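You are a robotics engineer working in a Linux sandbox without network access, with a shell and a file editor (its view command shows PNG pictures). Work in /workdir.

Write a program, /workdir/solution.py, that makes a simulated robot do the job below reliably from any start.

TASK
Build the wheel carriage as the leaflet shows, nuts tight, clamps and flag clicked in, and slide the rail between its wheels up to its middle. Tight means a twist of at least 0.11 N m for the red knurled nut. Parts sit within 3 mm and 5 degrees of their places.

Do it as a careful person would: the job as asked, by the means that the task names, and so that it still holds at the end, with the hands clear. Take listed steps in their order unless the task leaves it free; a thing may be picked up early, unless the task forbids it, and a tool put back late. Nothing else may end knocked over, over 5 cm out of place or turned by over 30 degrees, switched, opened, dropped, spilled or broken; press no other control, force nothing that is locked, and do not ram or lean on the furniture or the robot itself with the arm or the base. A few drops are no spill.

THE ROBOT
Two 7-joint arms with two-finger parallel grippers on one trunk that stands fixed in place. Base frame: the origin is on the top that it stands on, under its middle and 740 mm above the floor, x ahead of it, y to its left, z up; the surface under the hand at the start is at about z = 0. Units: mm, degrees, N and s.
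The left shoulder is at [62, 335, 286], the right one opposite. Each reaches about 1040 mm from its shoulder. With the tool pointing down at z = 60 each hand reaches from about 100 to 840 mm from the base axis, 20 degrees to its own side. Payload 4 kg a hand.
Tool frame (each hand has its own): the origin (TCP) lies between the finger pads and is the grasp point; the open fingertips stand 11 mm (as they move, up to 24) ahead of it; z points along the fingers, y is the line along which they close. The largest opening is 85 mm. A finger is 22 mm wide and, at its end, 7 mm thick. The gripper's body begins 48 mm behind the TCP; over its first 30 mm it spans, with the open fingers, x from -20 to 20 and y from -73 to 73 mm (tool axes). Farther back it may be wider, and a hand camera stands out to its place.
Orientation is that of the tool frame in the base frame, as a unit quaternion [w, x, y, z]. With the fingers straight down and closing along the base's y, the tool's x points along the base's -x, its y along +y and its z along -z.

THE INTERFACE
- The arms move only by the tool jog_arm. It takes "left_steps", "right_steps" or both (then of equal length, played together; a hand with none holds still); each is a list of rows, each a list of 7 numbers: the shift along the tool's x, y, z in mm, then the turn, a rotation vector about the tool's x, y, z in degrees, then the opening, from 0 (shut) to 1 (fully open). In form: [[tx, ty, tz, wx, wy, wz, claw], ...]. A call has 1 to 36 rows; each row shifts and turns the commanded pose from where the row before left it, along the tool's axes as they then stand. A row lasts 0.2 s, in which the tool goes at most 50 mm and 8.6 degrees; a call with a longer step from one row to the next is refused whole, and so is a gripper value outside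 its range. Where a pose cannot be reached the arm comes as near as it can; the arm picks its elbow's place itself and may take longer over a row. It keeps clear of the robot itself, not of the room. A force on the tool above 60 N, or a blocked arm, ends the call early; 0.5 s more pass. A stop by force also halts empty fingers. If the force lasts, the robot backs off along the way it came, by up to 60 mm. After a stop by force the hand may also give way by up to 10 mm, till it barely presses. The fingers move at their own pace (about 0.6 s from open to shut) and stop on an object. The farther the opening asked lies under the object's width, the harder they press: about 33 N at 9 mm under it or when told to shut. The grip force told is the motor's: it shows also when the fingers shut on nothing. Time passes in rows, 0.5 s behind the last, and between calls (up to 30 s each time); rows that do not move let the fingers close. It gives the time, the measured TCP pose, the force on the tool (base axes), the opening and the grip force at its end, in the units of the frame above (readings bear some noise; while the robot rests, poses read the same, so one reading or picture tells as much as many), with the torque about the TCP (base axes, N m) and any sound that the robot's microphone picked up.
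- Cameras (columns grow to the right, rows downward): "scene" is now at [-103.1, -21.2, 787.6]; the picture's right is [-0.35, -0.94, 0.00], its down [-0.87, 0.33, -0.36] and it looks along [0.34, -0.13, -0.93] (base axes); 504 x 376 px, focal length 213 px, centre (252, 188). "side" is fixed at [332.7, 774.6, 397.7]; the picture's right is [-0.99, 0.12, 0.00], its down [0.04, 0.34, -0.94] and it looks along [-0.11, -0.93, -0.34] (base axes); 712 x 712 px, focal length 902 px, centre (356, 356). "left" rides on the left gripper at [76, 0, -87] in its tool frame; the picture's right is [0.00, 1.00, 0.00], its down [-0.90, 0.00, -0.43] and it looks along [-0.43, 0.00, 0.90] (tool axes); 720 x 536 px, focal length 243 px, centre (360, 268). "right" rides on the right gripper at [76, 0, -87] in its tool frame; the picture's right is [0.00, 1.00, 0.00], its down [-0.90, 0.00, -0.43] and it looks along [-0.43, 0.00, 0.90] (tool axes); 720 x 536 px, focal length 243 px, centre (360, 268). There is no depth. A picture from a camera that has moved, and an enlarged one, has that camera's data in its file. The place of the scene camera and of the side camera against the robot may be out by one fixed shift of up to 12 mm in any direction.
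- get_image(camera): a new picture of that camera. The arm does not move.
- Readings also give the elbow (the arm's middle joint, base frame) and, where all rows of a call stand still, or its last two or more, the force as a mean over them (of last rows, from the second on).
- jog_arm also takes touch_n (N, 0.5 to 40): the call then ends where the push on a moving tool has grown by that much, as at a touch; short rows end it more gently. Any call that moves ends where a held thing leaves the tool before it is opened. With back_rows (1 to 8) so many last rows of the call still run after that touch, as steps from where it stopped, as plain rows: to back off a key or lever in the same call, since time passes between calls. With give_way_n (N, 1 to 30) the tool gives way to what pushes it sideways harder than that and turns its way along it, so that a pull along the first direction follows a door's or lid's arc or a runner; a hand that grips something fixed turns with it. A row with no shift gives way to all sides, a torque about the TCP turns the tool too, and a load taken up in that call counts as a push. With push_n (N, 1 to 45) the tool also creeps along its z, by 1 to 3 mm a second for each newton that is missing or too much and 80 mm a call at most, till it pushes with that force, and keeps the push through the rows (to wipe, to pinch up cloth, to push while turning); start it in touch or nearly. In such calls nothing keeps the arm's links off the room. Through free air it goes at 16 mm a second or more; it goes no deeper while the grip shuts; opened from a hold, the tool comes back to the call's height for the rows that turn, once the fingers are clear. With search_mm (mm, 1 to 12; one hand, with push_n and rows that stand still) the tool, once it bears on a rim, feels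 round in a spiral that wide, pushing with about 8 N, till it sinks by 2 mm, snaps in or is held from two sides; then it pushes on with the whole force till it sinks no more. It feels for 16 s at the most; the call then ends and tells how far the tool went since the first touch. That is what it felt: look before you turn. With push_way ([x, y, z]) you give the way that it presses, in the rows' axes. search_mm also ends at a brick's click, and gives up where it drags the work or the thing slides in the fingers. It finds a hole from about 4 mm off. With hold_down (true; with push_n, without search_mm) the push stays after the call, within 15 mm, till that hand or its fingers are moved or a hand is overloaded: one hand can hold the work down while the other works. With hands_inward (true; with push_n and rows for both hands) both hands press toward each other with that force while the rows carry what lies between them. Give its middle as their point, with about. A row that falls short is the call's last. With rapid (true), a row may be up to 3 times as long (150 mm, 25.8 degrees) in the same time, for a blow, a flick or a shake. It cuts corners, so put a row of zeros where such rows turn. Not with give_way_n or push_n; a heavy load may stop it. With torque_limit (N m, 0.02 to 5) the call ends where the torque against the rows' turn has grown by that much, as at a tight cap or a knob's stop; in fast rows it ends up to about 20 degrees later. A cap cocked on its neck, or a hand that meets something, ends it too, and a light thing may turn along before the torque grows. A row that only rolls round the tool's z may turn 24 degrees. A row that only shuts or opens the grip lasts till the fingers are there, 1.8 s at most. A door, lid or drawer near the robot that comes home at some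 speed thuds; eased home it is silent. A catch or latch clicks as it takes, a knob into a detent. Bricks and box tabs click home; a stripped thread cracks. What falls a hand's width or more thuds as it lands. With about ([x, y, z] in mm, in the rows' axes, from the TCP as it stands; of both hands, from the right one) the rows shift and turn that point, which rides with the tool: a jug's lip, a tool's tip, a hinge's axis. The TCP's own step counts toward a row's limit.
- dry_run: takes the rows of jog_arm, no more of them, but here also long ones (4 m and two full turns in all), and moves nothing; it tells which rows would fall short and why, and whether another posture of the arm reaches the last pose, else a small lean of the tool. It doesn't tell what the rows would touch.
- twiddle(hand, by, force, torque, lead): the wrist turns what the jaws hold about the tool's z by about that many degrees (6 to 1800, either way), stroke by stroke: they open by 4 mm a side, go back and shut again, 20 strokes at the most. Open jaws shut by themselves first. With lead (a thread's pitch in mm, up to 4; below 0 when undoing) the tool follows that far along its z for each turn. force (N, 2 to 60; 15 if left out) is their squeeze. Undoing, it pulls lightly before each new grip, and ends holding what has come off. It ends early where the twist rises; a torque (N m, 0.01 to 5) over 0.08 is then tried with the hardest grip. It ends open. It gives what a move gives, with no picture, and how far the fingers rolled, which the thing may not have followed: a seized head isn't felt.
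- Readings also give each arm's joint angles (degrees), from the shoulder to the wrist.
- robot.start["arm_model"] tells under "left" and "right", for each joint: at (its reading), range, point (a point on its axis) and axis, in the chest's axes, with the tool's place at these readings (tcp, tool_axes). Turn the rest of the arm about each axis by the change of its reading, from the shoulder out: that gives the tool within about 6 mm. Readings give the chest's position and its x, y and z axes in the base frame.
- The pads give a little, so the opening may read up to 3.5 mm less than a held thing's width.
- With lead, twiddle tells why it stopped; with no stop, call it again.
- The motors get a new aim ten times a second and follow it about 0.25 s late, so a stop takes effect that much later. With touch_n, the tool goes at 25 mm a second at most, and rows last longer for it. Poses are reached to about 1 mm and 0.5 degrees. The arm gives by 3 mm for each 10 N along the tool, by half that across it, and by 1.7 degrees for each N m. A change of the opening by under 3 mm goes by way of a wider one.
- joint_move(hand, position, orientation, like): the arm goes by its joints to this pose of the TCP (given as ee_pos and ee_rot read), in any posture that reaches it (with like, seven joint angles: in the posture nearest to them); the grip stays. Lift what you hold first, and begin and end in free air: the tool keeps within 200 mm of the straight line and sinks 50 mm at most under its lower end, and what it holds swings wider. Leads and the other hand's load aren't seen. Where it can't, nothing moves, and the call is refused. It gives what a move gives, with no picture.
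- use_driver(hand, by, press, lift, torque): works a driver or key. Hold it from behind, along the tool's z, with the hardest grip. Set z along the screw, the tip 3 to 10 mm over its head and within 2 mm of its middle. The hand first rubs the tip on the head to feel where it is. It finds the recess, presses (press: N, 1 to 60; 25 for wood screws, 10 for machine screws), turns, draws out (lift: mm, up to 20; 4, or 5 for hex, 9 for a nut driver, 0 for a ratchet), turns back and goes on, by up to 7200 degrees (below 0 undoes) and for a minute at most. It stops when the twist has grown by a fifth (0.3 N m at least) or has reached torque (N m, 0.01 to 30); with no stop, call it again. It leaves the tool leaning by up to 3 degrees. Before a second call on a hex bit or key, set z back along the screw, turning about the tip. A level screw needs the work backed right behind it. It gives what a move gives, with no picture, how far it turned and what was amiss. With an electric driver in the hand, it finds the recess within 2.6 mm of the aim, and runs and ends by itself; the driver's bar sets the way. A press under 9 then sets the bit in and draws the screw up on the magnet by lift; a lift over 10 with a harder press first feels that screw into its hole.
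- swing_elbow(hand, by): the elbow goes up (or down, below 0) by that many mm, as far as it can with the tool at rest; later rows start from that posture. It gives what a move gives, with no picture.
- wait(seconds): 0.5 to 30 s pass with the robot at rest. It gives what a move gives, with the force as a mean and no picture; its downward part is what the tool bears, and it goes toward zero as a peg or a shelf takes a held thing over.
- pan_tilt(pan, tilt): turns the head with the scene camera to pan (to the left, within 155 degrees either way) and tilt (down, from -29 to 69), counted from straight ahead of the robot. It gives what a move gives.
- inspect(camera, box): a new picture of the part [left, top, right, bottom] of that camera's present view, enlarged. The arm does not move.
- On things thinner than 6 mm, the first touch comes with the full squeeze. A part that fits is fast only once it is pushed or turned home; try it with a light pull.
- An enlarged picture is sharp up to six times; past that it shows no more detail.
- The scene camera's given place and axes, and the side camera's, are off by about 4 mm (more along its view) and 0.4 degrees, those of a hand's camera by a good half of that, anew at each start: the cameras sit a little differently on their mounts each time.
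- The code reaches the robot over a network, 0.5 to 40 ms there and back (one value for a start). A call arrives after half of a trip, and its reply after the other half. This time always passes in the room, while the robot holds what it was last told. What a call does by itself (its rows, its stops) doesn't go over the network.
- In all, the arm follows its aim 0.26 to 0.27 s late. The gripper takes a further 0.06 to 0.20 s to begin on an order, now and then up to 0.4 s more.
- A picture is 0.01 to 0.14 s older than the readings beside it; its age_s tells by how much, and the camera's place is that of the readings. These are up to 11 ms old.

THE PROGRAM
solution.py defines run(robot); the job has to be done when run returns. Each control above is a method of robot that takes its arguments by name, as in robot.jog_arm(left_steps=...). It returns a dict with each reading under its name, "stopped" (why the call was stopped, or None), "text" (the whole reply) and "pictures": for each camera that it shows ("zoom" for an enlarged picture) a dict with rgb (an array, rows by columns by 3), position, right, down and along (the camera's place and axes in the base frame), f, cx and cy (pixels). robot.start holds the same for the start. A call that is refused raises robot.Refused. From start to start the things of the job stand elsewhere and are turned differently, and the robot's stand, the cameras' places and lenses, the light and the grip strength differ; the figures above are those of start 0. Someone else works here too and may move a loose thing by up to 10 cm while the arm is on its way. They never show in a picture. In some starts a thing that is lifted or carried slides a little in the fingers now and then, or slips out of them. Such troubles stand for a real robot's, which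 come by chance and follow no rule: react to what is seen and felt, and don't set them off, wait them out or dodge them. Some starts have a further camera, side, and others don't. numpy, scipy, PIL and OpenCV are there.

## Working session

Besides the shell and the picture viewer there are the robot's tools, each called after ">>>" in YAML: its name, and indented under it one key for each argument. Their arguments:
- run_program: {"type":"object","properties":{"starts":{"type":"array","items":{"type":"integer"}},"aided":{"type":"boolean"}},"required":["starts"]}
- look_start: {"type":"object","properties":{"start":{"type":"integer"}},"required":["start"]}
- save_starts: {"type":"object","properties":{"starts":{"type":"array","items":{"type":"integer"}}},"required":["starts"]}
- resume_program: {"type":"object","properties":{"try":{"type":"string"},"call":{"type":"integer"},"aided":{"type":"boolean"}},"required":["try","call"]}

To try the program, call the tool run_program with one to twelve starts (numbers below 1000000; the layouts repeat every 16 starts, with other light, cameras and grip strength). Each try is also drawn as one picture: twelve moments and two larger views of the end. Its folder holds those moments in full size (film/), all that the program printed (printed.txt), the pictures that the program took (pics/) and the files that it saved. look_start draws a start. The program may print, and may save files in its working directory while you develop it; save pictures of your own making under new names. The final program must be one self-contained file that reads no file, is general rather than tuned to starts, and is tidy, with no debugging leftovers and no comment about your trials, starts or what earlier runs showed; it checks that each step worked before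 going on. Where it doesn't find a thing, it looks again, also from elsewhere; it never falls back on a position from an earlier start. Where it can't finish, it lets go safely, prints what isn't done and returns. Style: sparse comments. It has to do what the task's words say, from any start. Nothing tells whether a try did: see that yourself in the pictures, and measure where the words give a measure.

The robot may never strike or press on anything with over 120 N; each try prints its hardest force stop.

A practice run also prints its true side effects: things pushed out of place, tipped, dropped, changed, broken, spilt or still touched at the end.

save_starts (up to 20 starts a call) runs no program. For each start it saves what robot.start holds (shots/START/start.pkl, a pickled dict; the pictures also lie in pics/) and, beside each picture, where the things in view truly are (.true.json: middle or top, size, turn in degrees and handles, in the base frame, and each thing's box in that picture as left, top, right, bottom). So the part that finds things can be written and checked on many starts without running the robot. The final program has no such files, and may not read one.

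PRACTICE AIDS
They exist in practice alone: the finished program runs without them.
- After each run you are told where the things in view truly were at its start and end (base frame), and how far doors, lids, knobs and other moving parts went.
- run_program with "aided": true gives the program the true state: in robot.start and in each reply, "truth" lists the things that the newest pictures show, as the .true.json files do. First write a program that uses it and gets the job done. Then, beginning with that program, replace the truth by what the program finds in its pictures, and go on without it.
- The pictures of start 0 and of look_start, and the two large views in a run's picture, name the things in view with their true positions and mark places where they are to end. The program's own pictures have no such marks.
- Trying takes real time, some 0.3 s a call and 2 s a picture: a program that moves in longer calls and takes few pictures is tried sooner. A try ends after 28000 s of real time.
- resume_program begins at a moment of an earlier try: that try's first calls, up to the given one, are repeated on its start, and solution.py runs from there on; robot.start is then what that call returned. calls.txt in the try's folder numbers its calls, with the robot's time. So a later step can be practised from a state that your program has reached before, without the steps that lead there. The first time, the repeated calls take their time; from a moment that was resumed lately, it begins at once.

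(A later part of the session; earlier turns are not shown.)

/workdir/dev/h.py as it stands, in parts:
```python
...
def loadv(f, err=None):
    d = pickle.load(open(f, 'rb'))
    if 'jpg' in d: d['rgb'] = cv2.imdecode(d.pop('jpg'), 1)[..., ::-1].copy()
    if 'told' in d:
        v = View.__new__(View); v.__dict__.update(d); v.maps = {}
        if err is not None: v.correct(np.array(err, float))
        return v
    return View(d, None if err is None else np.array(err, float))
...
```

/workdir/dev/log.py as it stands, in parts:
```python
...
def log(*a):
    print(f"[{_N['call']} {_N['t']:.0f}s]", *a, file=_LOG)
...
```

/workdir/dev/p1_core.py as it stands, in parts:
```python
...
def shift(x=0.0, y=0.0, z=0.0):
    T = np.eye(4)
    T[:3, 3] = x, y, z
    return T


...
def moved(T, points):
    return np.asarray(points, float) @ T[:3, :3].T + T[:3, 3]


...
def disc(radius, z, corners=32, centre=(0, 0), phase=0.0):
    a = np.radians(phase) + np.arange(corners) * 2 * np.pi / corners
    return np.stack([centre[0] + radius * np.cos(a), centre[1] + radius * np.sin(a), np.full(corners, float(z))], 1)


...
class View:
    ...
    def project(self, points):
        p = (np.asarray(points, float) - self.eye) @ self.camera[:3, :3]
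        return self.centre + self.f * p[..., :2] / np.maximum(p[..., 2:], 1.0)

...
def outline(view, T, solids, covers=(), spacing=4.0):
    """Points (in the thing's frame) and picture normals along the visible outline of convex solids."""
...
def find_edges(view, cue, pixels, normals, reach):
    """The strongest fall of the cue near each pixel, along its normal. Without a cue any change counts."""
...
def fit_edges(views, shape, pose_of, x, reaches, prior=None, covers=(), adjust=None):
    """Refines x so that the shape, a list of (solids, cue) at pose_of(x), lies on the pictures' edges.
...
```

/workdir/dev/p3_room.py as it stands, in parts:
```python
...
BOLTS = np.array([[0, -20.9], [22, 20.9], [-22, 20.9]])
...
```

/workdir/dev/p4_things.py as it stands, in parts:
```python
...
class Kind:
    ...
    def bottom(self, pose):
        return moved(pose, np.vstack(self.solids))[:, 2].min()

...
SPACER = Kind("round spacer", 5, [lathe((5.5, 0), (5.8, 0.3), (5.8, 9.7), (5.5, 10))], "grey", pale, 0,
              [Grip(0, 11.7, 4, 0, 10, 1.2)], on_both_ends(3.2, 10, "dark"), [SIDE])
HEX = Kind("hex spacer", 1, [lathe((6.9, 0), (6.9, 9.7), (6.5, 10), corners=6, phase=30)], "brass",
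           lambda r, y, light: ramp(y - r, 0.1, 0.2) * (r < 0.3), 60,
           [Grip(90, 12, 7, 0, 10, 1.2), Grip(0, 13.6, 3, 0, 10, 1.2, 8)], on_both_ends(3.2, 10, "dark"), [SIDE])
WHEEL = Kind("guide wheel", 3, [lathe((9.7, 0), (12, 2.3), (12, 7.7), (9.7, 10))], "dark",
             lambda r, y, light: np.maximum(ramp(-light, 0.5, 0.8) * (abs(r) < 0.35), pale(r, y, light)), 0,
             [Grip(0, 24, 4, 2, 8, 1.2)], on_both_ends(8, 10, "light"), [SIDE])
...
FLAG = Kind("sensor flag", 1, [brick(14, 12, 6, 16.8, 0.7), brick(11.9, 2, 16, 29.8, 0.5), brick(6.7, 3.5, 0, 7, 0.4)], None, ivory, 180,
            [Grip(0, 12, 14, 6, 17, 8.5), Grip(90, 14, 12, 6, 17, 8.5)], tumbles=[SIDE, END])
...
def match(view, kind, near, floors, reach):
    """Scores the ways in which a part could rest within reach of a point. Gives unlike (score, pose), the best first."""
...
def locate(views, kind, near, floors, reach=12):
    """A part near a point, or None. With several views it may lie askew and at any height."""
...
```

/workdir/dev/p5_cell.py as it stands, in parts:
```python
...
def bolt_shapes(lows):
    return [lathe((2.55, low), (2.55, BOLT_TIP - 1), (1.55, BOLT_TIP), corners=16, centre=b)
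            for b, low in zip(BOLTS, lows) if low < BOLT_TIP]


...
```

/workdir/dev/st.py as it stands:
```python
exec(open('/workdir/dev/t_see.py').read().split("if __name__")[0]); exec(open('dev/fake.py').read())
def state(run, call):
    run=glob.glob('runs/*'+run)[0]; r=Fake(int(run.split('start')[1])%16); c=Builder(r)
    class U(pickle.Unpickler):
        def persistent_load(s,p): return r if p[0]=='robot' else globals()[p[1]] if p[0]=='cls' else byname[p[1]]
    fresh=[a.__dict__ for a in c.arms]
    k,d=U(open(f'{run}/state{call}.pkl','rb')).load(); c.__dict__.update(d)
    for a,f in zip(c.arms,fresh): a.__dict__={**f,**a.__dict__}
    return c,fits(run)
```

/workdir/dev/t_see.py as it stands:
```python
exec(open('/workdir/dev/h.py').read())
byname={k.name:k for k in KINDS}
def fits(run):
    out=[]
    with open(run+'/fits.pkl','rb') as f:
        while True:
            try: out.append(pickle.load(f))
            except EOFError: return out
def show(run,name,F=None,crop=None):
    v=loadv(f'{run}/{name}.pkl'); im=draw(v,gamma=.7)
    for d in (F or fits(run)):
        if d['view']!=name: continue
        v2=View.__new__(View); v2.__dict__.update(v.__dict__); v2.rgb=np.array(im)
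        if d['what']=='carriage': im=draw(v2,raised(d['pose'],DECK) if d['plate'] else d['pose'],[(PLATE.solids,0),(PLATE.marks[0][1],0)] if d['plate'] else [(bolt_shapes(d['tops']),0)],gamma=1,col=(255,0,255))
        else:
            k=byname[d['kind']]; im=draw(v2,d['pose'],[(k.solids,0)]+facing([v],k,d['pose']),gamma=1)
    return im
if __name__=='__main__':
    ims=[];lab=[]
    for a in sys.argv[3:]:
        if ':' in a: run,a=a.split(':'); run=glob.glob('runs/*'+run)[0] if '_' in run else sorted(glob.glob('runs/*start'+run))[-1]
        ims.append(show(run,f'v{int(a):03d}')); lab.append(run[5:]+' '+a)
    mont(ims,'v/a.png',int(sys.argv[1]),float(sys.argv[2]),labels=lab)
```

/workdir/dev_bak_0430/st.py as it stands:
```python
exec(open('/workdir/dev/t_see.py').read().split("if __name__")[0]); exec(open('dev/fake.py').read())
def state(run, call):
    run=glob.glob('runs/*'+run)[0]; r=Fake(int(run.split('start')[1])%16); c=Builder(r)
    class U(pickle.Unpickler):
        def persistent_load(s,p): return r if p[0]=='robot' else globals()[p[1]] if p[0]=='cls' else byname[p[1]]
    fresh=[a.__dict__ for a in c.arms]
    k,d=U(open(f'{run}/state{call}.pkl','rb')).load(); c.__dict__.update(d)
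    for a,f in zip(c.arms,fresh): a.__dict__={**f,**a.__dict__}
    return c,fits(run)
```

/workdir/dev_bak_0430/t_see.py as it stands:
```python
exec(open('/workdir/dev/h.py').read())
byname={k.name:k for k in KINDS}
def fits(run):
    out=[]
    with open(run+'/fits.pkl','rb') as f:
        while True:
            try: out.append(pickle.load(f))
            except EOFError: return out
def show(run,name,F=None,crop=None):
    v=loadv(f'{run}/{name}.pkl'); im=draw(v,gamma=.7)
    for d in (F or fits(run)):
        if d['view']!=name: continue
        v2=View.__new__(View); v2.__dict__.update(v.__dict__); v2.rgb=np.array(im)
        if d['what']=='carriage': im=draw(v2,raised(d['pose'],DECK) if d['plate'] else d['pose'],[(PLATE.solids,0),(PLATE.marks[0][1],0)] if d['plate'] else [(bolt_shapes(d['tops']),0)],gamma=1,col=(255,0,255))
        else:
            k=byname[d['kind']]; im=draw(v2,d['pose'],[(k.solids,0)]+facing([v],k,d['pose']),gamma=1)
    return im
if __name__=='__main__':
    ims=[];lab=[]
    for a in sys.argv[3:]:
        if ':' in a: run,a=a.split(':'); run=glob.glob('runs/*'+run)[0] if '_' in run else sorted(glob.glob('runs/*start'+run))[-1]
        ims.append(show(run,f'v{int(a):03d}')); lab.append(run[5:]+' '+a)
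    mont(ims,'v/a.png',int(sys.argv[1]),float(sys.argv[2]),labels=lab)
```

View /workdir/v/a.png

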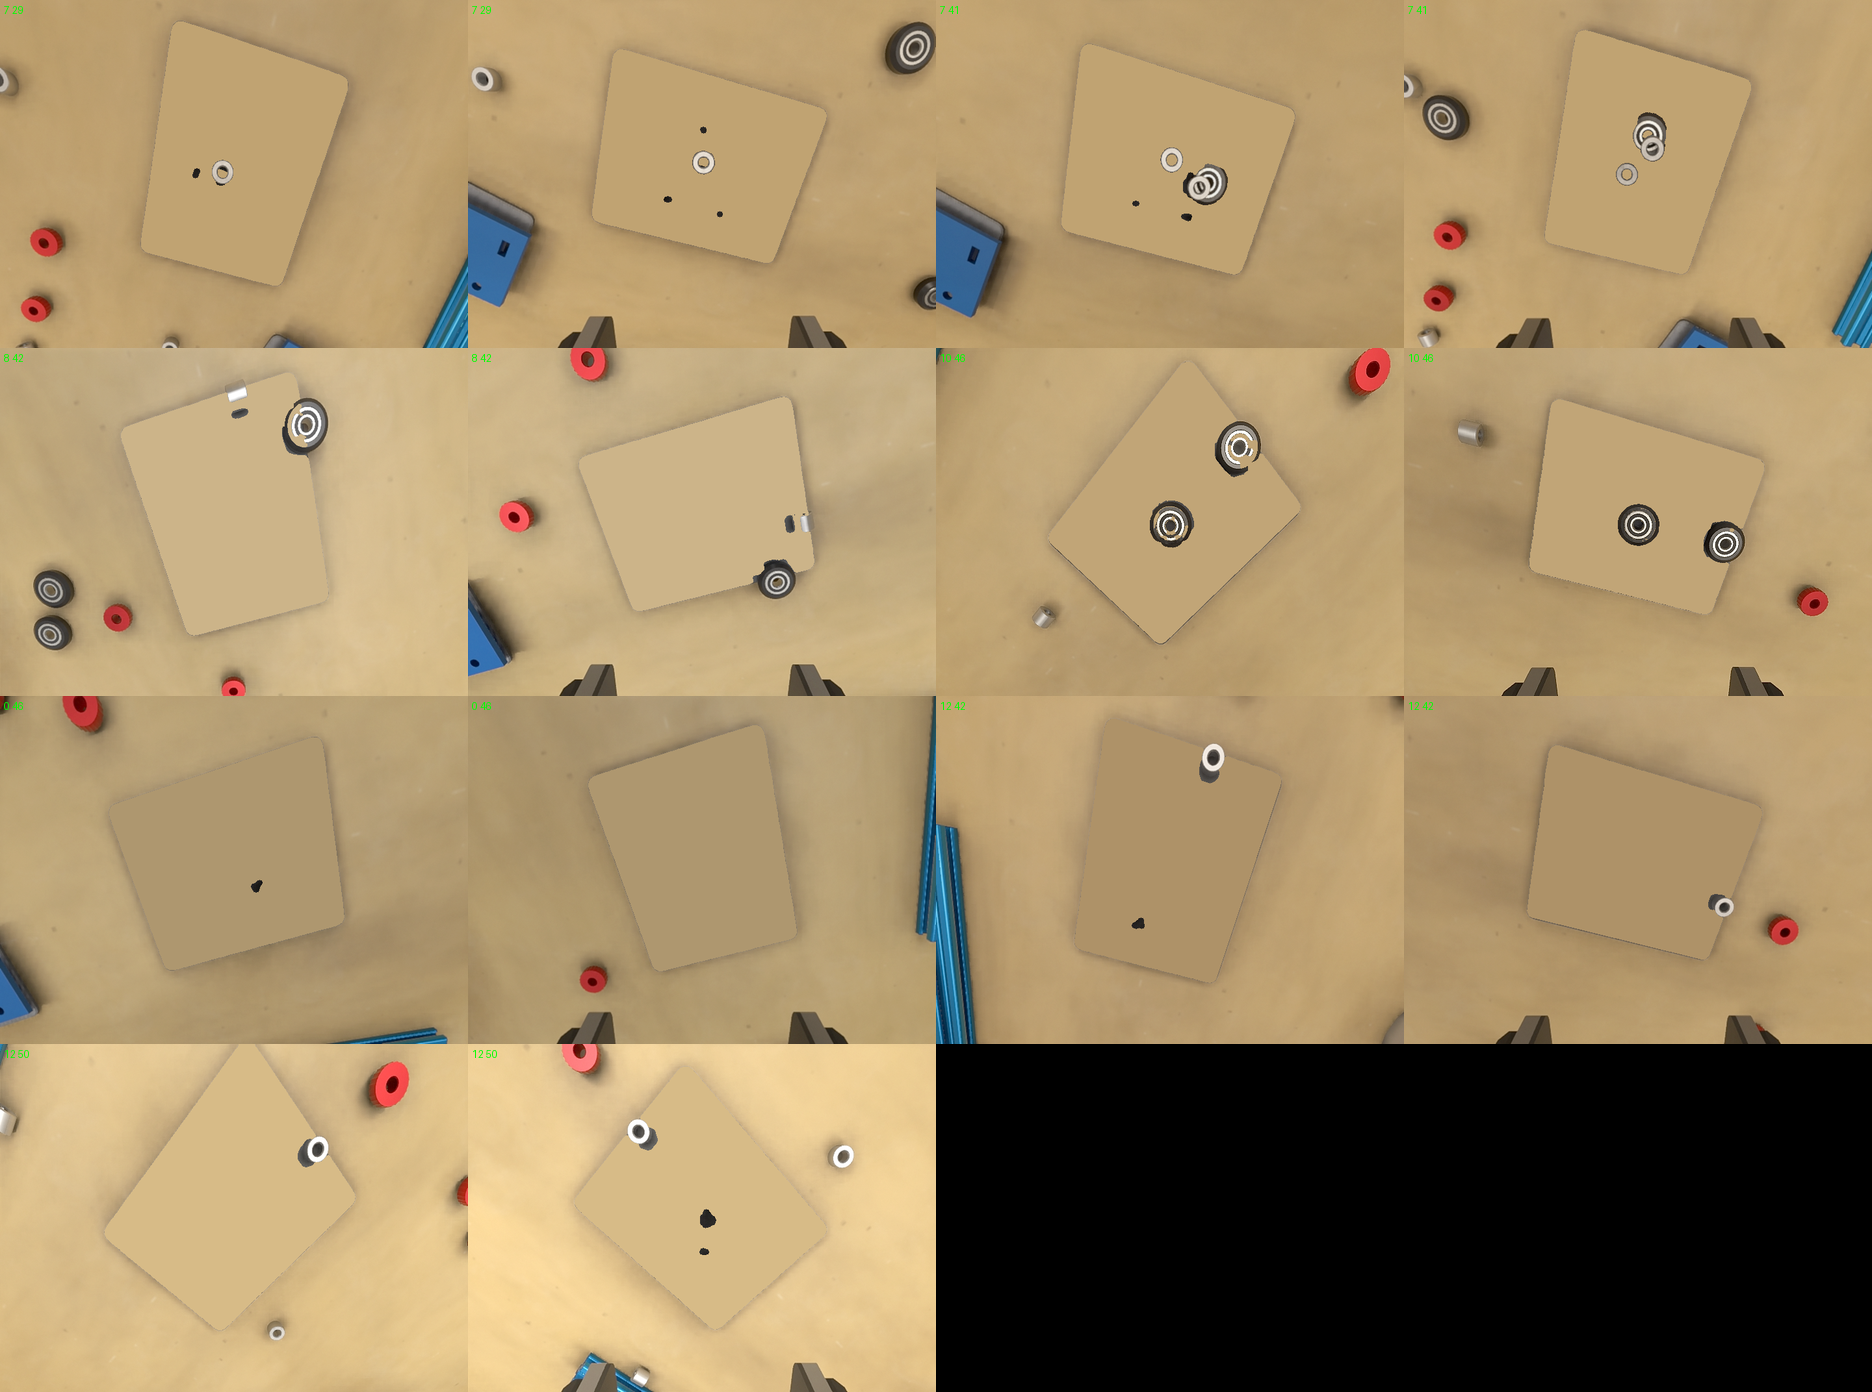

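```bash
cd /workdir && cat > dev/t_rival.py <<'E'
exec(open('/workdir/dev/st.py').read())
import re
rows=[]
for run in sorted(glob.glob('runs/029_*')+glob.glob('runs/026_*')+glob.glob('runs/020_*'))[int(sys.argv[1])::2]:
    F=fits(run); log=open(run+'/log.txt').read()
    seen=set()
    for d in F:
        if d['what']!='examine' or not d['ok'] or d['kind'] not in ('guide wheel','round spacer','sensor flag'): continue
        if (d['kind'] in seen and 'start65' not in run): continue
        seen.add(d['kind'])
        n=int(d['view'][1:]); v=loadv(f'{run}/v{n:03d}.pkl'); k=byname[d['kind']]; near=moved(d['pose'],k.middle)
        vs=[v]
        if k is FLAG or ('start65' in run and n>50):
            vs=[loadv(f'{run}/v{n-1:03d}.pkl'),v]
        fl=[5.5] if k is FLAG and k.bottom(d['pose'])>3 else [0]
        out=[]
        for r in (WHEEL,SPACER,FLAG):
            t=locate(vs,r,near,fl); m=match(v,r,near,fl,6)
            out.append(f"{r.name[-6:]} {t.score if t else 0:.2f} m{m[0][0]:.2f}")
        print(run[5:],d['view'],d['kind'][-6:],'|',' | '.join(out),flush=True)
E
(timeout 550 python3 dev/t_rival.py 0 > /tmp/r0.txt 2>&1 &  timeout 550 python3 dev/t_rival.py 1 > /tmp/r1.txt 2>&1; wait); cat /tmp/r0.txt /tmp/r1.txt | sort -k3,3 -s | cut -c1-110
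```

```text
020_start33 v035  wheel |  wheel 1.61 m1.00 | spacer 0.00 m0.65 | r flag 0.00 m0.44
020_start43 v030  wheel |  wheel 1.59 m0.98 | spacer 0.00 m0.65 | r flag 0.00 m0.43
026_start50 v030  wheel |  wheel 1.60 m0.96 | spacer 0.00 m0.65 | r flag 0.00 m0.46
026_start54 v029  wheel |  wheel 1.58 m0.91 | spacer 0.00 m0.65 | r flag 0.00 m0.30
026_start58 v027  wheel |  wheel 1.61 m0.99 | spacer 0.00 m0.65 | r flag 0.00 m0.46
026_start61 v027  wheel |  wheel 1.48 m0.91 | spacer 0.00 m0.65 | r flag 0.00 m0.44
029_start64 v026  wheel |  wheel 1.68 m1.02 | spacer 0.00 m0.64 | r flag 0.00 m0.46
029_start67 v027  wheel |  wheel 1.59 m0.93 | spacer 0.00 m0.65 | r flag 0.00 m0.46
029_start71 v028  wheel |  wheel 1.61 m0.94 | spacer 0.00 m0.68 | r flag 0.00 m0.31
029_start75 v028  wheel |  wheel 1.62 m0.95 | spacer 0.00 m0.65 | r flag 0.00 m0.34
020_start41 v031  wheel |  wheel 1.48 m0.85 | spacer 0.00 m0.65 | r flag 0.00 m0.46
020_start44 v029  wheel |  wheel 1.62 m1.01 | spacer 0.00 m0.67 | r flag 0.00 m0.37
026_start53 v026  wheel |  wheel 1.55 m0.92 | spacer 0.00 m0.65 | r flag 0.00 m0.42
026_start57 v027  wheel |  wheel 1.52 m0.95 | spacer 0.00 m0.65 | r flag 0.00 m0.44
026_start60 v028  wheel |  wheel 1.39 m0.95 | spacer 0.00 m0.63 | r flag 0.00 m0.35
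026_start62 v029  wheel |  wheel 1.64 m0.99 | spacer 0.00 m0.65 | r flag 0.00 m0.46
029_start65 v029  wheel |  wheel 1.60 m0.97 | spacer 0.00 m0.65 | r flag 0.00 m0.51
029_start65 v033  wheel |  wheel 1.59 m0.99 | spacer 0.00 m0.65 | r flag 0.70 m0.51
029_start65 v035  wheel |  wheel 1.63 m0.97 | spacer 1.11 m0.70 | r flag 0.00 m0.19
029_start65 v038  wheel |  wheel 1.58 m0.88 | spacer 0.00 m0.62 | r flag 0.00 m0.37
029_start65 v053  wheel |  wheel 1.01 m0.75 | spacer 0.94 m0.64 | r flag 1.33 m0.82
029_start65 v067  wheel |  wheel 1.04 m0.75 | spacer 0.00 m0.64 | r flag 1.33 m0.81
029_start65 v075  wheel |  wheel 1.00 m0.75 | spacer 0.00 m0.64 | r flag 1.31 m0.82
029_start65 v088  wheel |  wheel 1.02 m0.75 | spacer 0.00 m0.64 | r flag 1.29 m0.81
029_start65 v096  wheel |  wheel 1.00 m0.74 | spacer 0.93 m0.64 | r flag 1.35 m0.82
029_start65 v099  wheel |  wheel 0.96 m0.74 | spacer 0.00 m0.74 | r flag 1.33 m0.75
029_start68 v027  wheel |  wheel 1.57 m0.98 | spacer 0.00 m0.65 | r flag 0.00 m0.41
029_start72 v028  wheel |  wheel 1.64 m0.99 | spacer 0.00 m0.68 | r flag 0.00 m0.34
020_start33 v072 r flag |  wheel 0.96 m0.73 | spacer 0.00 m0.67 | r flag 1.32 m0.80
020_start43 v069 r flag |  wheel 0.00 m0.50 | spacer 0.00 m0.51 | r flag 1.41 m0.92
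026_start50 v070 r flag |  wheel 0.00 m0.50 | spacer 0.00 m0.51 | r flag 1.45 m0.93
026_start54 v068 r flag |  wheel 0.00 m0.50 | spacer 0.00 m0.38 | r flag 1.23 m0.86
026_start58 v067 r flag |  wheel 0.00 m0.49 | spacer 0.00 m0.50 | r flag 1.24 m0.75
029_start64 v063 r flag |  wheel 0.00 m0.50 | spacer 0.00 m0.38 | r flag 1.42 m0.91
029_start67 v070 r flag |  wheel 0.00 m0.60 | spacer 0.00 m0.60 | r flag 1.43 m0.93
029_start71 v066 r flag |  wheel 0.00 m0.52 | spacer 0.00 m0.52 | r flag 1.39 m0.88
029_start75 v069 r flag |  wheel 0.00 m0.50 | spacer 0.00 m0.51 | r flag 1.42 m0.94
020_start41 v070 r flag |  wheel 0.00 m0.62 | spacer 0.00 m0.56 | r flag 1.40 m0.81
026_start53 v061 r flag |  wheel 0.00 m0.52 | spacer 0.00 m0.52 | r flag 1.37 m0.89
026_start57 v066 r flag |  wheel 0.00 m0.60 | spacer 0.00 m0.66 | r flag 1.25 m0.75
026_start60 v072 r flag |  wheel 0.00 m0.62 | spacer 0.00 m0.58 | r flag 1.37 m0.84
026_start62 v069 r flag |  wheel 0.00 m0.50 | spacer 0.00 m0.38 | r flag 1.39 m0.91
029_start68 v064 r flag |  wheel 0.00 m0.49 | spacer 0.00 m0.51 | r flag 1.38 m0.90
029_start72 v069 r flag |  wheel 0.00 m0.49 | spacer 0.00 m0.50 | r flag 1.33 m0.81
020_start33 v029 spacer |  wheel 0.00 m0.48 | spacer 1.46 m0.82 | r flag 0.00 m0.46
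020_start43 v022 spacer |  wheel 0.00 m0.49 | spacer 1.44 m0.80 | r flag 0.00 m0.41
026_start50 v023 spacer |  wheel 0.00 m0.48 | spacer 1.50 m0.80 | r flag 0.00 m0.39
026_start54 v020 spacer |  wheel 0.00 m0.47 | spacer 1.52 m0.85 | r flag 0.00 m0.20
026_start58 v021 spacer |  wheel 0.00 m0.50 | spacer 1.51 m0.82 | r flag 0.00 m0.26
026_start61 v021 spacer |  wheel 0.00 m0.44 | spacer 1.57 m0.92 | r flag 0.00 m0.47
029_start64 v020 spacer |  wheel 0.00 m0.45 | spacer 1.53 m0.92 | r flag 0.00 m0.44
029_start67 v021 spacer |  wheel 0.00 m0.54 | spacer 1.46 m0.82 | r flag 0.00 m0.41
029_start71 v022 spacer |  wheel 0.00 m0.52 | spacer 1.44 m0.83 | r flag 0.00 m0.41
029_start75 v022 spacer |  wheel 0.00 m0.49 | spacer 1.52 m0.81 | r flag 0.00 m0.31
020_start41 v021 spacer |  wheel 0.00 m0.53 | spacer 1.36 m0.69 | r flag 0.00 m0.29
020_start44 v023 spacer |  wheel 0.00 m0.50 | spacer 1.49 m0.81 | r flag 0.00 m0.35
026_start53 v020 spacer |  wheel 0.00 m0.51 | spacer 1.42 m0.84 | r flag 0.00 m0.40
026_start57 v021 spacer |  wheel 0.00 m0.53 | spacer 1.25 m0.70 | r flag 0.00 m0.31
026_start60 v022 spacer |  wheel 0.00 m0.51 | spacer 1.38 m0.81 | r flag 0.00 m0.24
026_start62 v022 spacer |  wheel 0.00 m0.49 | spacer 1.49 m0.82 | r flag 0.00 m0.41
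029_start65 v021 spacer |  wheel 0.00 m0.45 | spacer 1.48 m0.81 | r flag 0.00 m0.40
029_start65 v024 spacer |  wheel 0.00 m0.48 | spacer 1.50 m0.86 | r flag 0.00 m0.43
029_start65 v026 spacer |  wheel 0.00 m0.48 | spacer 1.35 m0.83 | r flag 0.00 m0.42
029_start68 v021 spacer |  wheel 0.00 m0.49 | spacer 1.51 m0.85 | r flag 0.00 m0.42
029_start72 v022 spacer |  wheel 0.00 m0.46 | spacer 1.51 m0.85 | r flag 0.00 m0.43
```

```bash
cd /workdir && cat > dev/t_on.py <<'E'
exec(open('/workdir/dev/st.py').read())
R=collections.defaultdict(list)
for run in sorted(glob.glob('runs/029_*')+glob.glob('runs/026_*'))[int(sys.argv[1])::2]:
    F=fits(run); done=set()
    for i,d in enumerate(F):
        if d['what']!='carriage' or d['plate'] or tuple(d['tops']) in done or max(d['tops'])>46 or min(d['tops'])==46: continue
        done.add(tuple(d['tops']))
        v=loadv(f"{run}/{d['view']}.pkl"); h=F[i-1]; held=[moved(h['pose'],s) for s in byname[h['kind']].solids]
        for b in range(3):
            order={16:HEX if b==0 else SPACER,26:WHEEL,36:SPACER}
            for z,present in ((d['tops'][b]-10,1),(d['tops'][b],0)):
                k=order.get(z)
                if k in (None,HEX): continue
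                T=d['pose']@shift(*BOLTS[b],z)
                cov=held+[moved(d['pose'],s) for s in bolt_shapes([z+10 if j==b else t for j,t in enumerate(d['tops'])])]
                top=[disc(5.7 if k is SPACER else 8,10)]
                n=len(outline(v,T,top,cov)[0]); n0=len(outline(v,T,top)[0])
                if n<15: continue
                x,share=fit_edges([v],[(top,'light')],lambda x:shift(*x,0)@T,[0,0],(1,0.5),lambda x:0.4*x/0.5,cov)
                p,nn=outline(v,shift(*x,0)@T,top,cov); f,s=find_edges(v,'light',v.project(moved(shift(*x,0)@T,p)),nn,2.0)
                R[k.name,z,present].append((share,np.median(s)))
for k in sorted(R): a=np.array(R[k]); print(k,len(a),'share',np.percentile(a[:,0],[0,5,50,95,100]),'strength',np.percentile(a[:,1],[0,5,50,95,100]))
E
(timeout 550 python3 dev/t_on.py 0 > /tmp/r0.txt 2>&1 &  timeout 550 python3 dev/t_on.py 1 > /tmp/r1.txt 2>&1; wait); cat /tmp/r0.txt /tmp/r1.txt | sort
```

```text
('guide wheel', np.float64(26.0), 0) 50 share [0.   0.   0.14 0.29 0.42] strength [-0.    0.    0.    0.01  0.02]
('guide wheel', np.float64(26.0), 0) 58 share [0.   0.   0.14 0.27 0.54] strength [-0.    0.    0.01  0.02  0.03]
('guide wheel', np.float64(26.0), 1) 46 share [0.51 0.54 0.73 1.   1.  ] strength [0.32 0.35 0.41 0.5  0.51]
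('guide wheel', np.float64(26.0), 1) 59 share [0.51 0.55 0.75 1.   1.  ] strength [0.34 0.36 0.42 0.54 0.6 ]
('round spacer', 16.0, 0) 25 share [0.   0.   0.   0.25 0.26] strength [0.   0.   0.   0.01 0.01]
('round spacer', 16.0, 0) 30 share [0.   0.   0.   0.25 0.25] strength [-0.    0.    0.    0.01  0.02]
('round spacer', np.float64(16.0), 1) 28 share [0.48 0.51 0.7  0.83 1.  ] strength [0.29 0.32 0.38 0.46 0.47]
('round spacer', np.float64(16.0), 1) 35 share [0.19 0.48 0.67 0.89 1.  ] strength [0.29 0.31 0.37 0.42 0.48]
('round spacer', np.float64(36.0), 0) 45 share [0.   0.12 0.29 0.4  0.44] strength [0.   0.   0.1  0.29 0.38]
('round spacer', np.float64(36.0), 0) 59 share [0.   0.16 0.26 0.38 0.48] strength [0.01 0.01 0.09 0.35 0.39]
('round spacer', np.float64(36.0), 1) 12 share [0.58 0.64 0.83 0.96 1.  ] strength [0.14 0.17 0.24 0.28 0.29]
('round spacer', np.float64(36.0), 1) 16 share [0.6  0.62 0.76 0.98 1.  ] strength [0.17 0.18 0.23 0.26 0.27]
```

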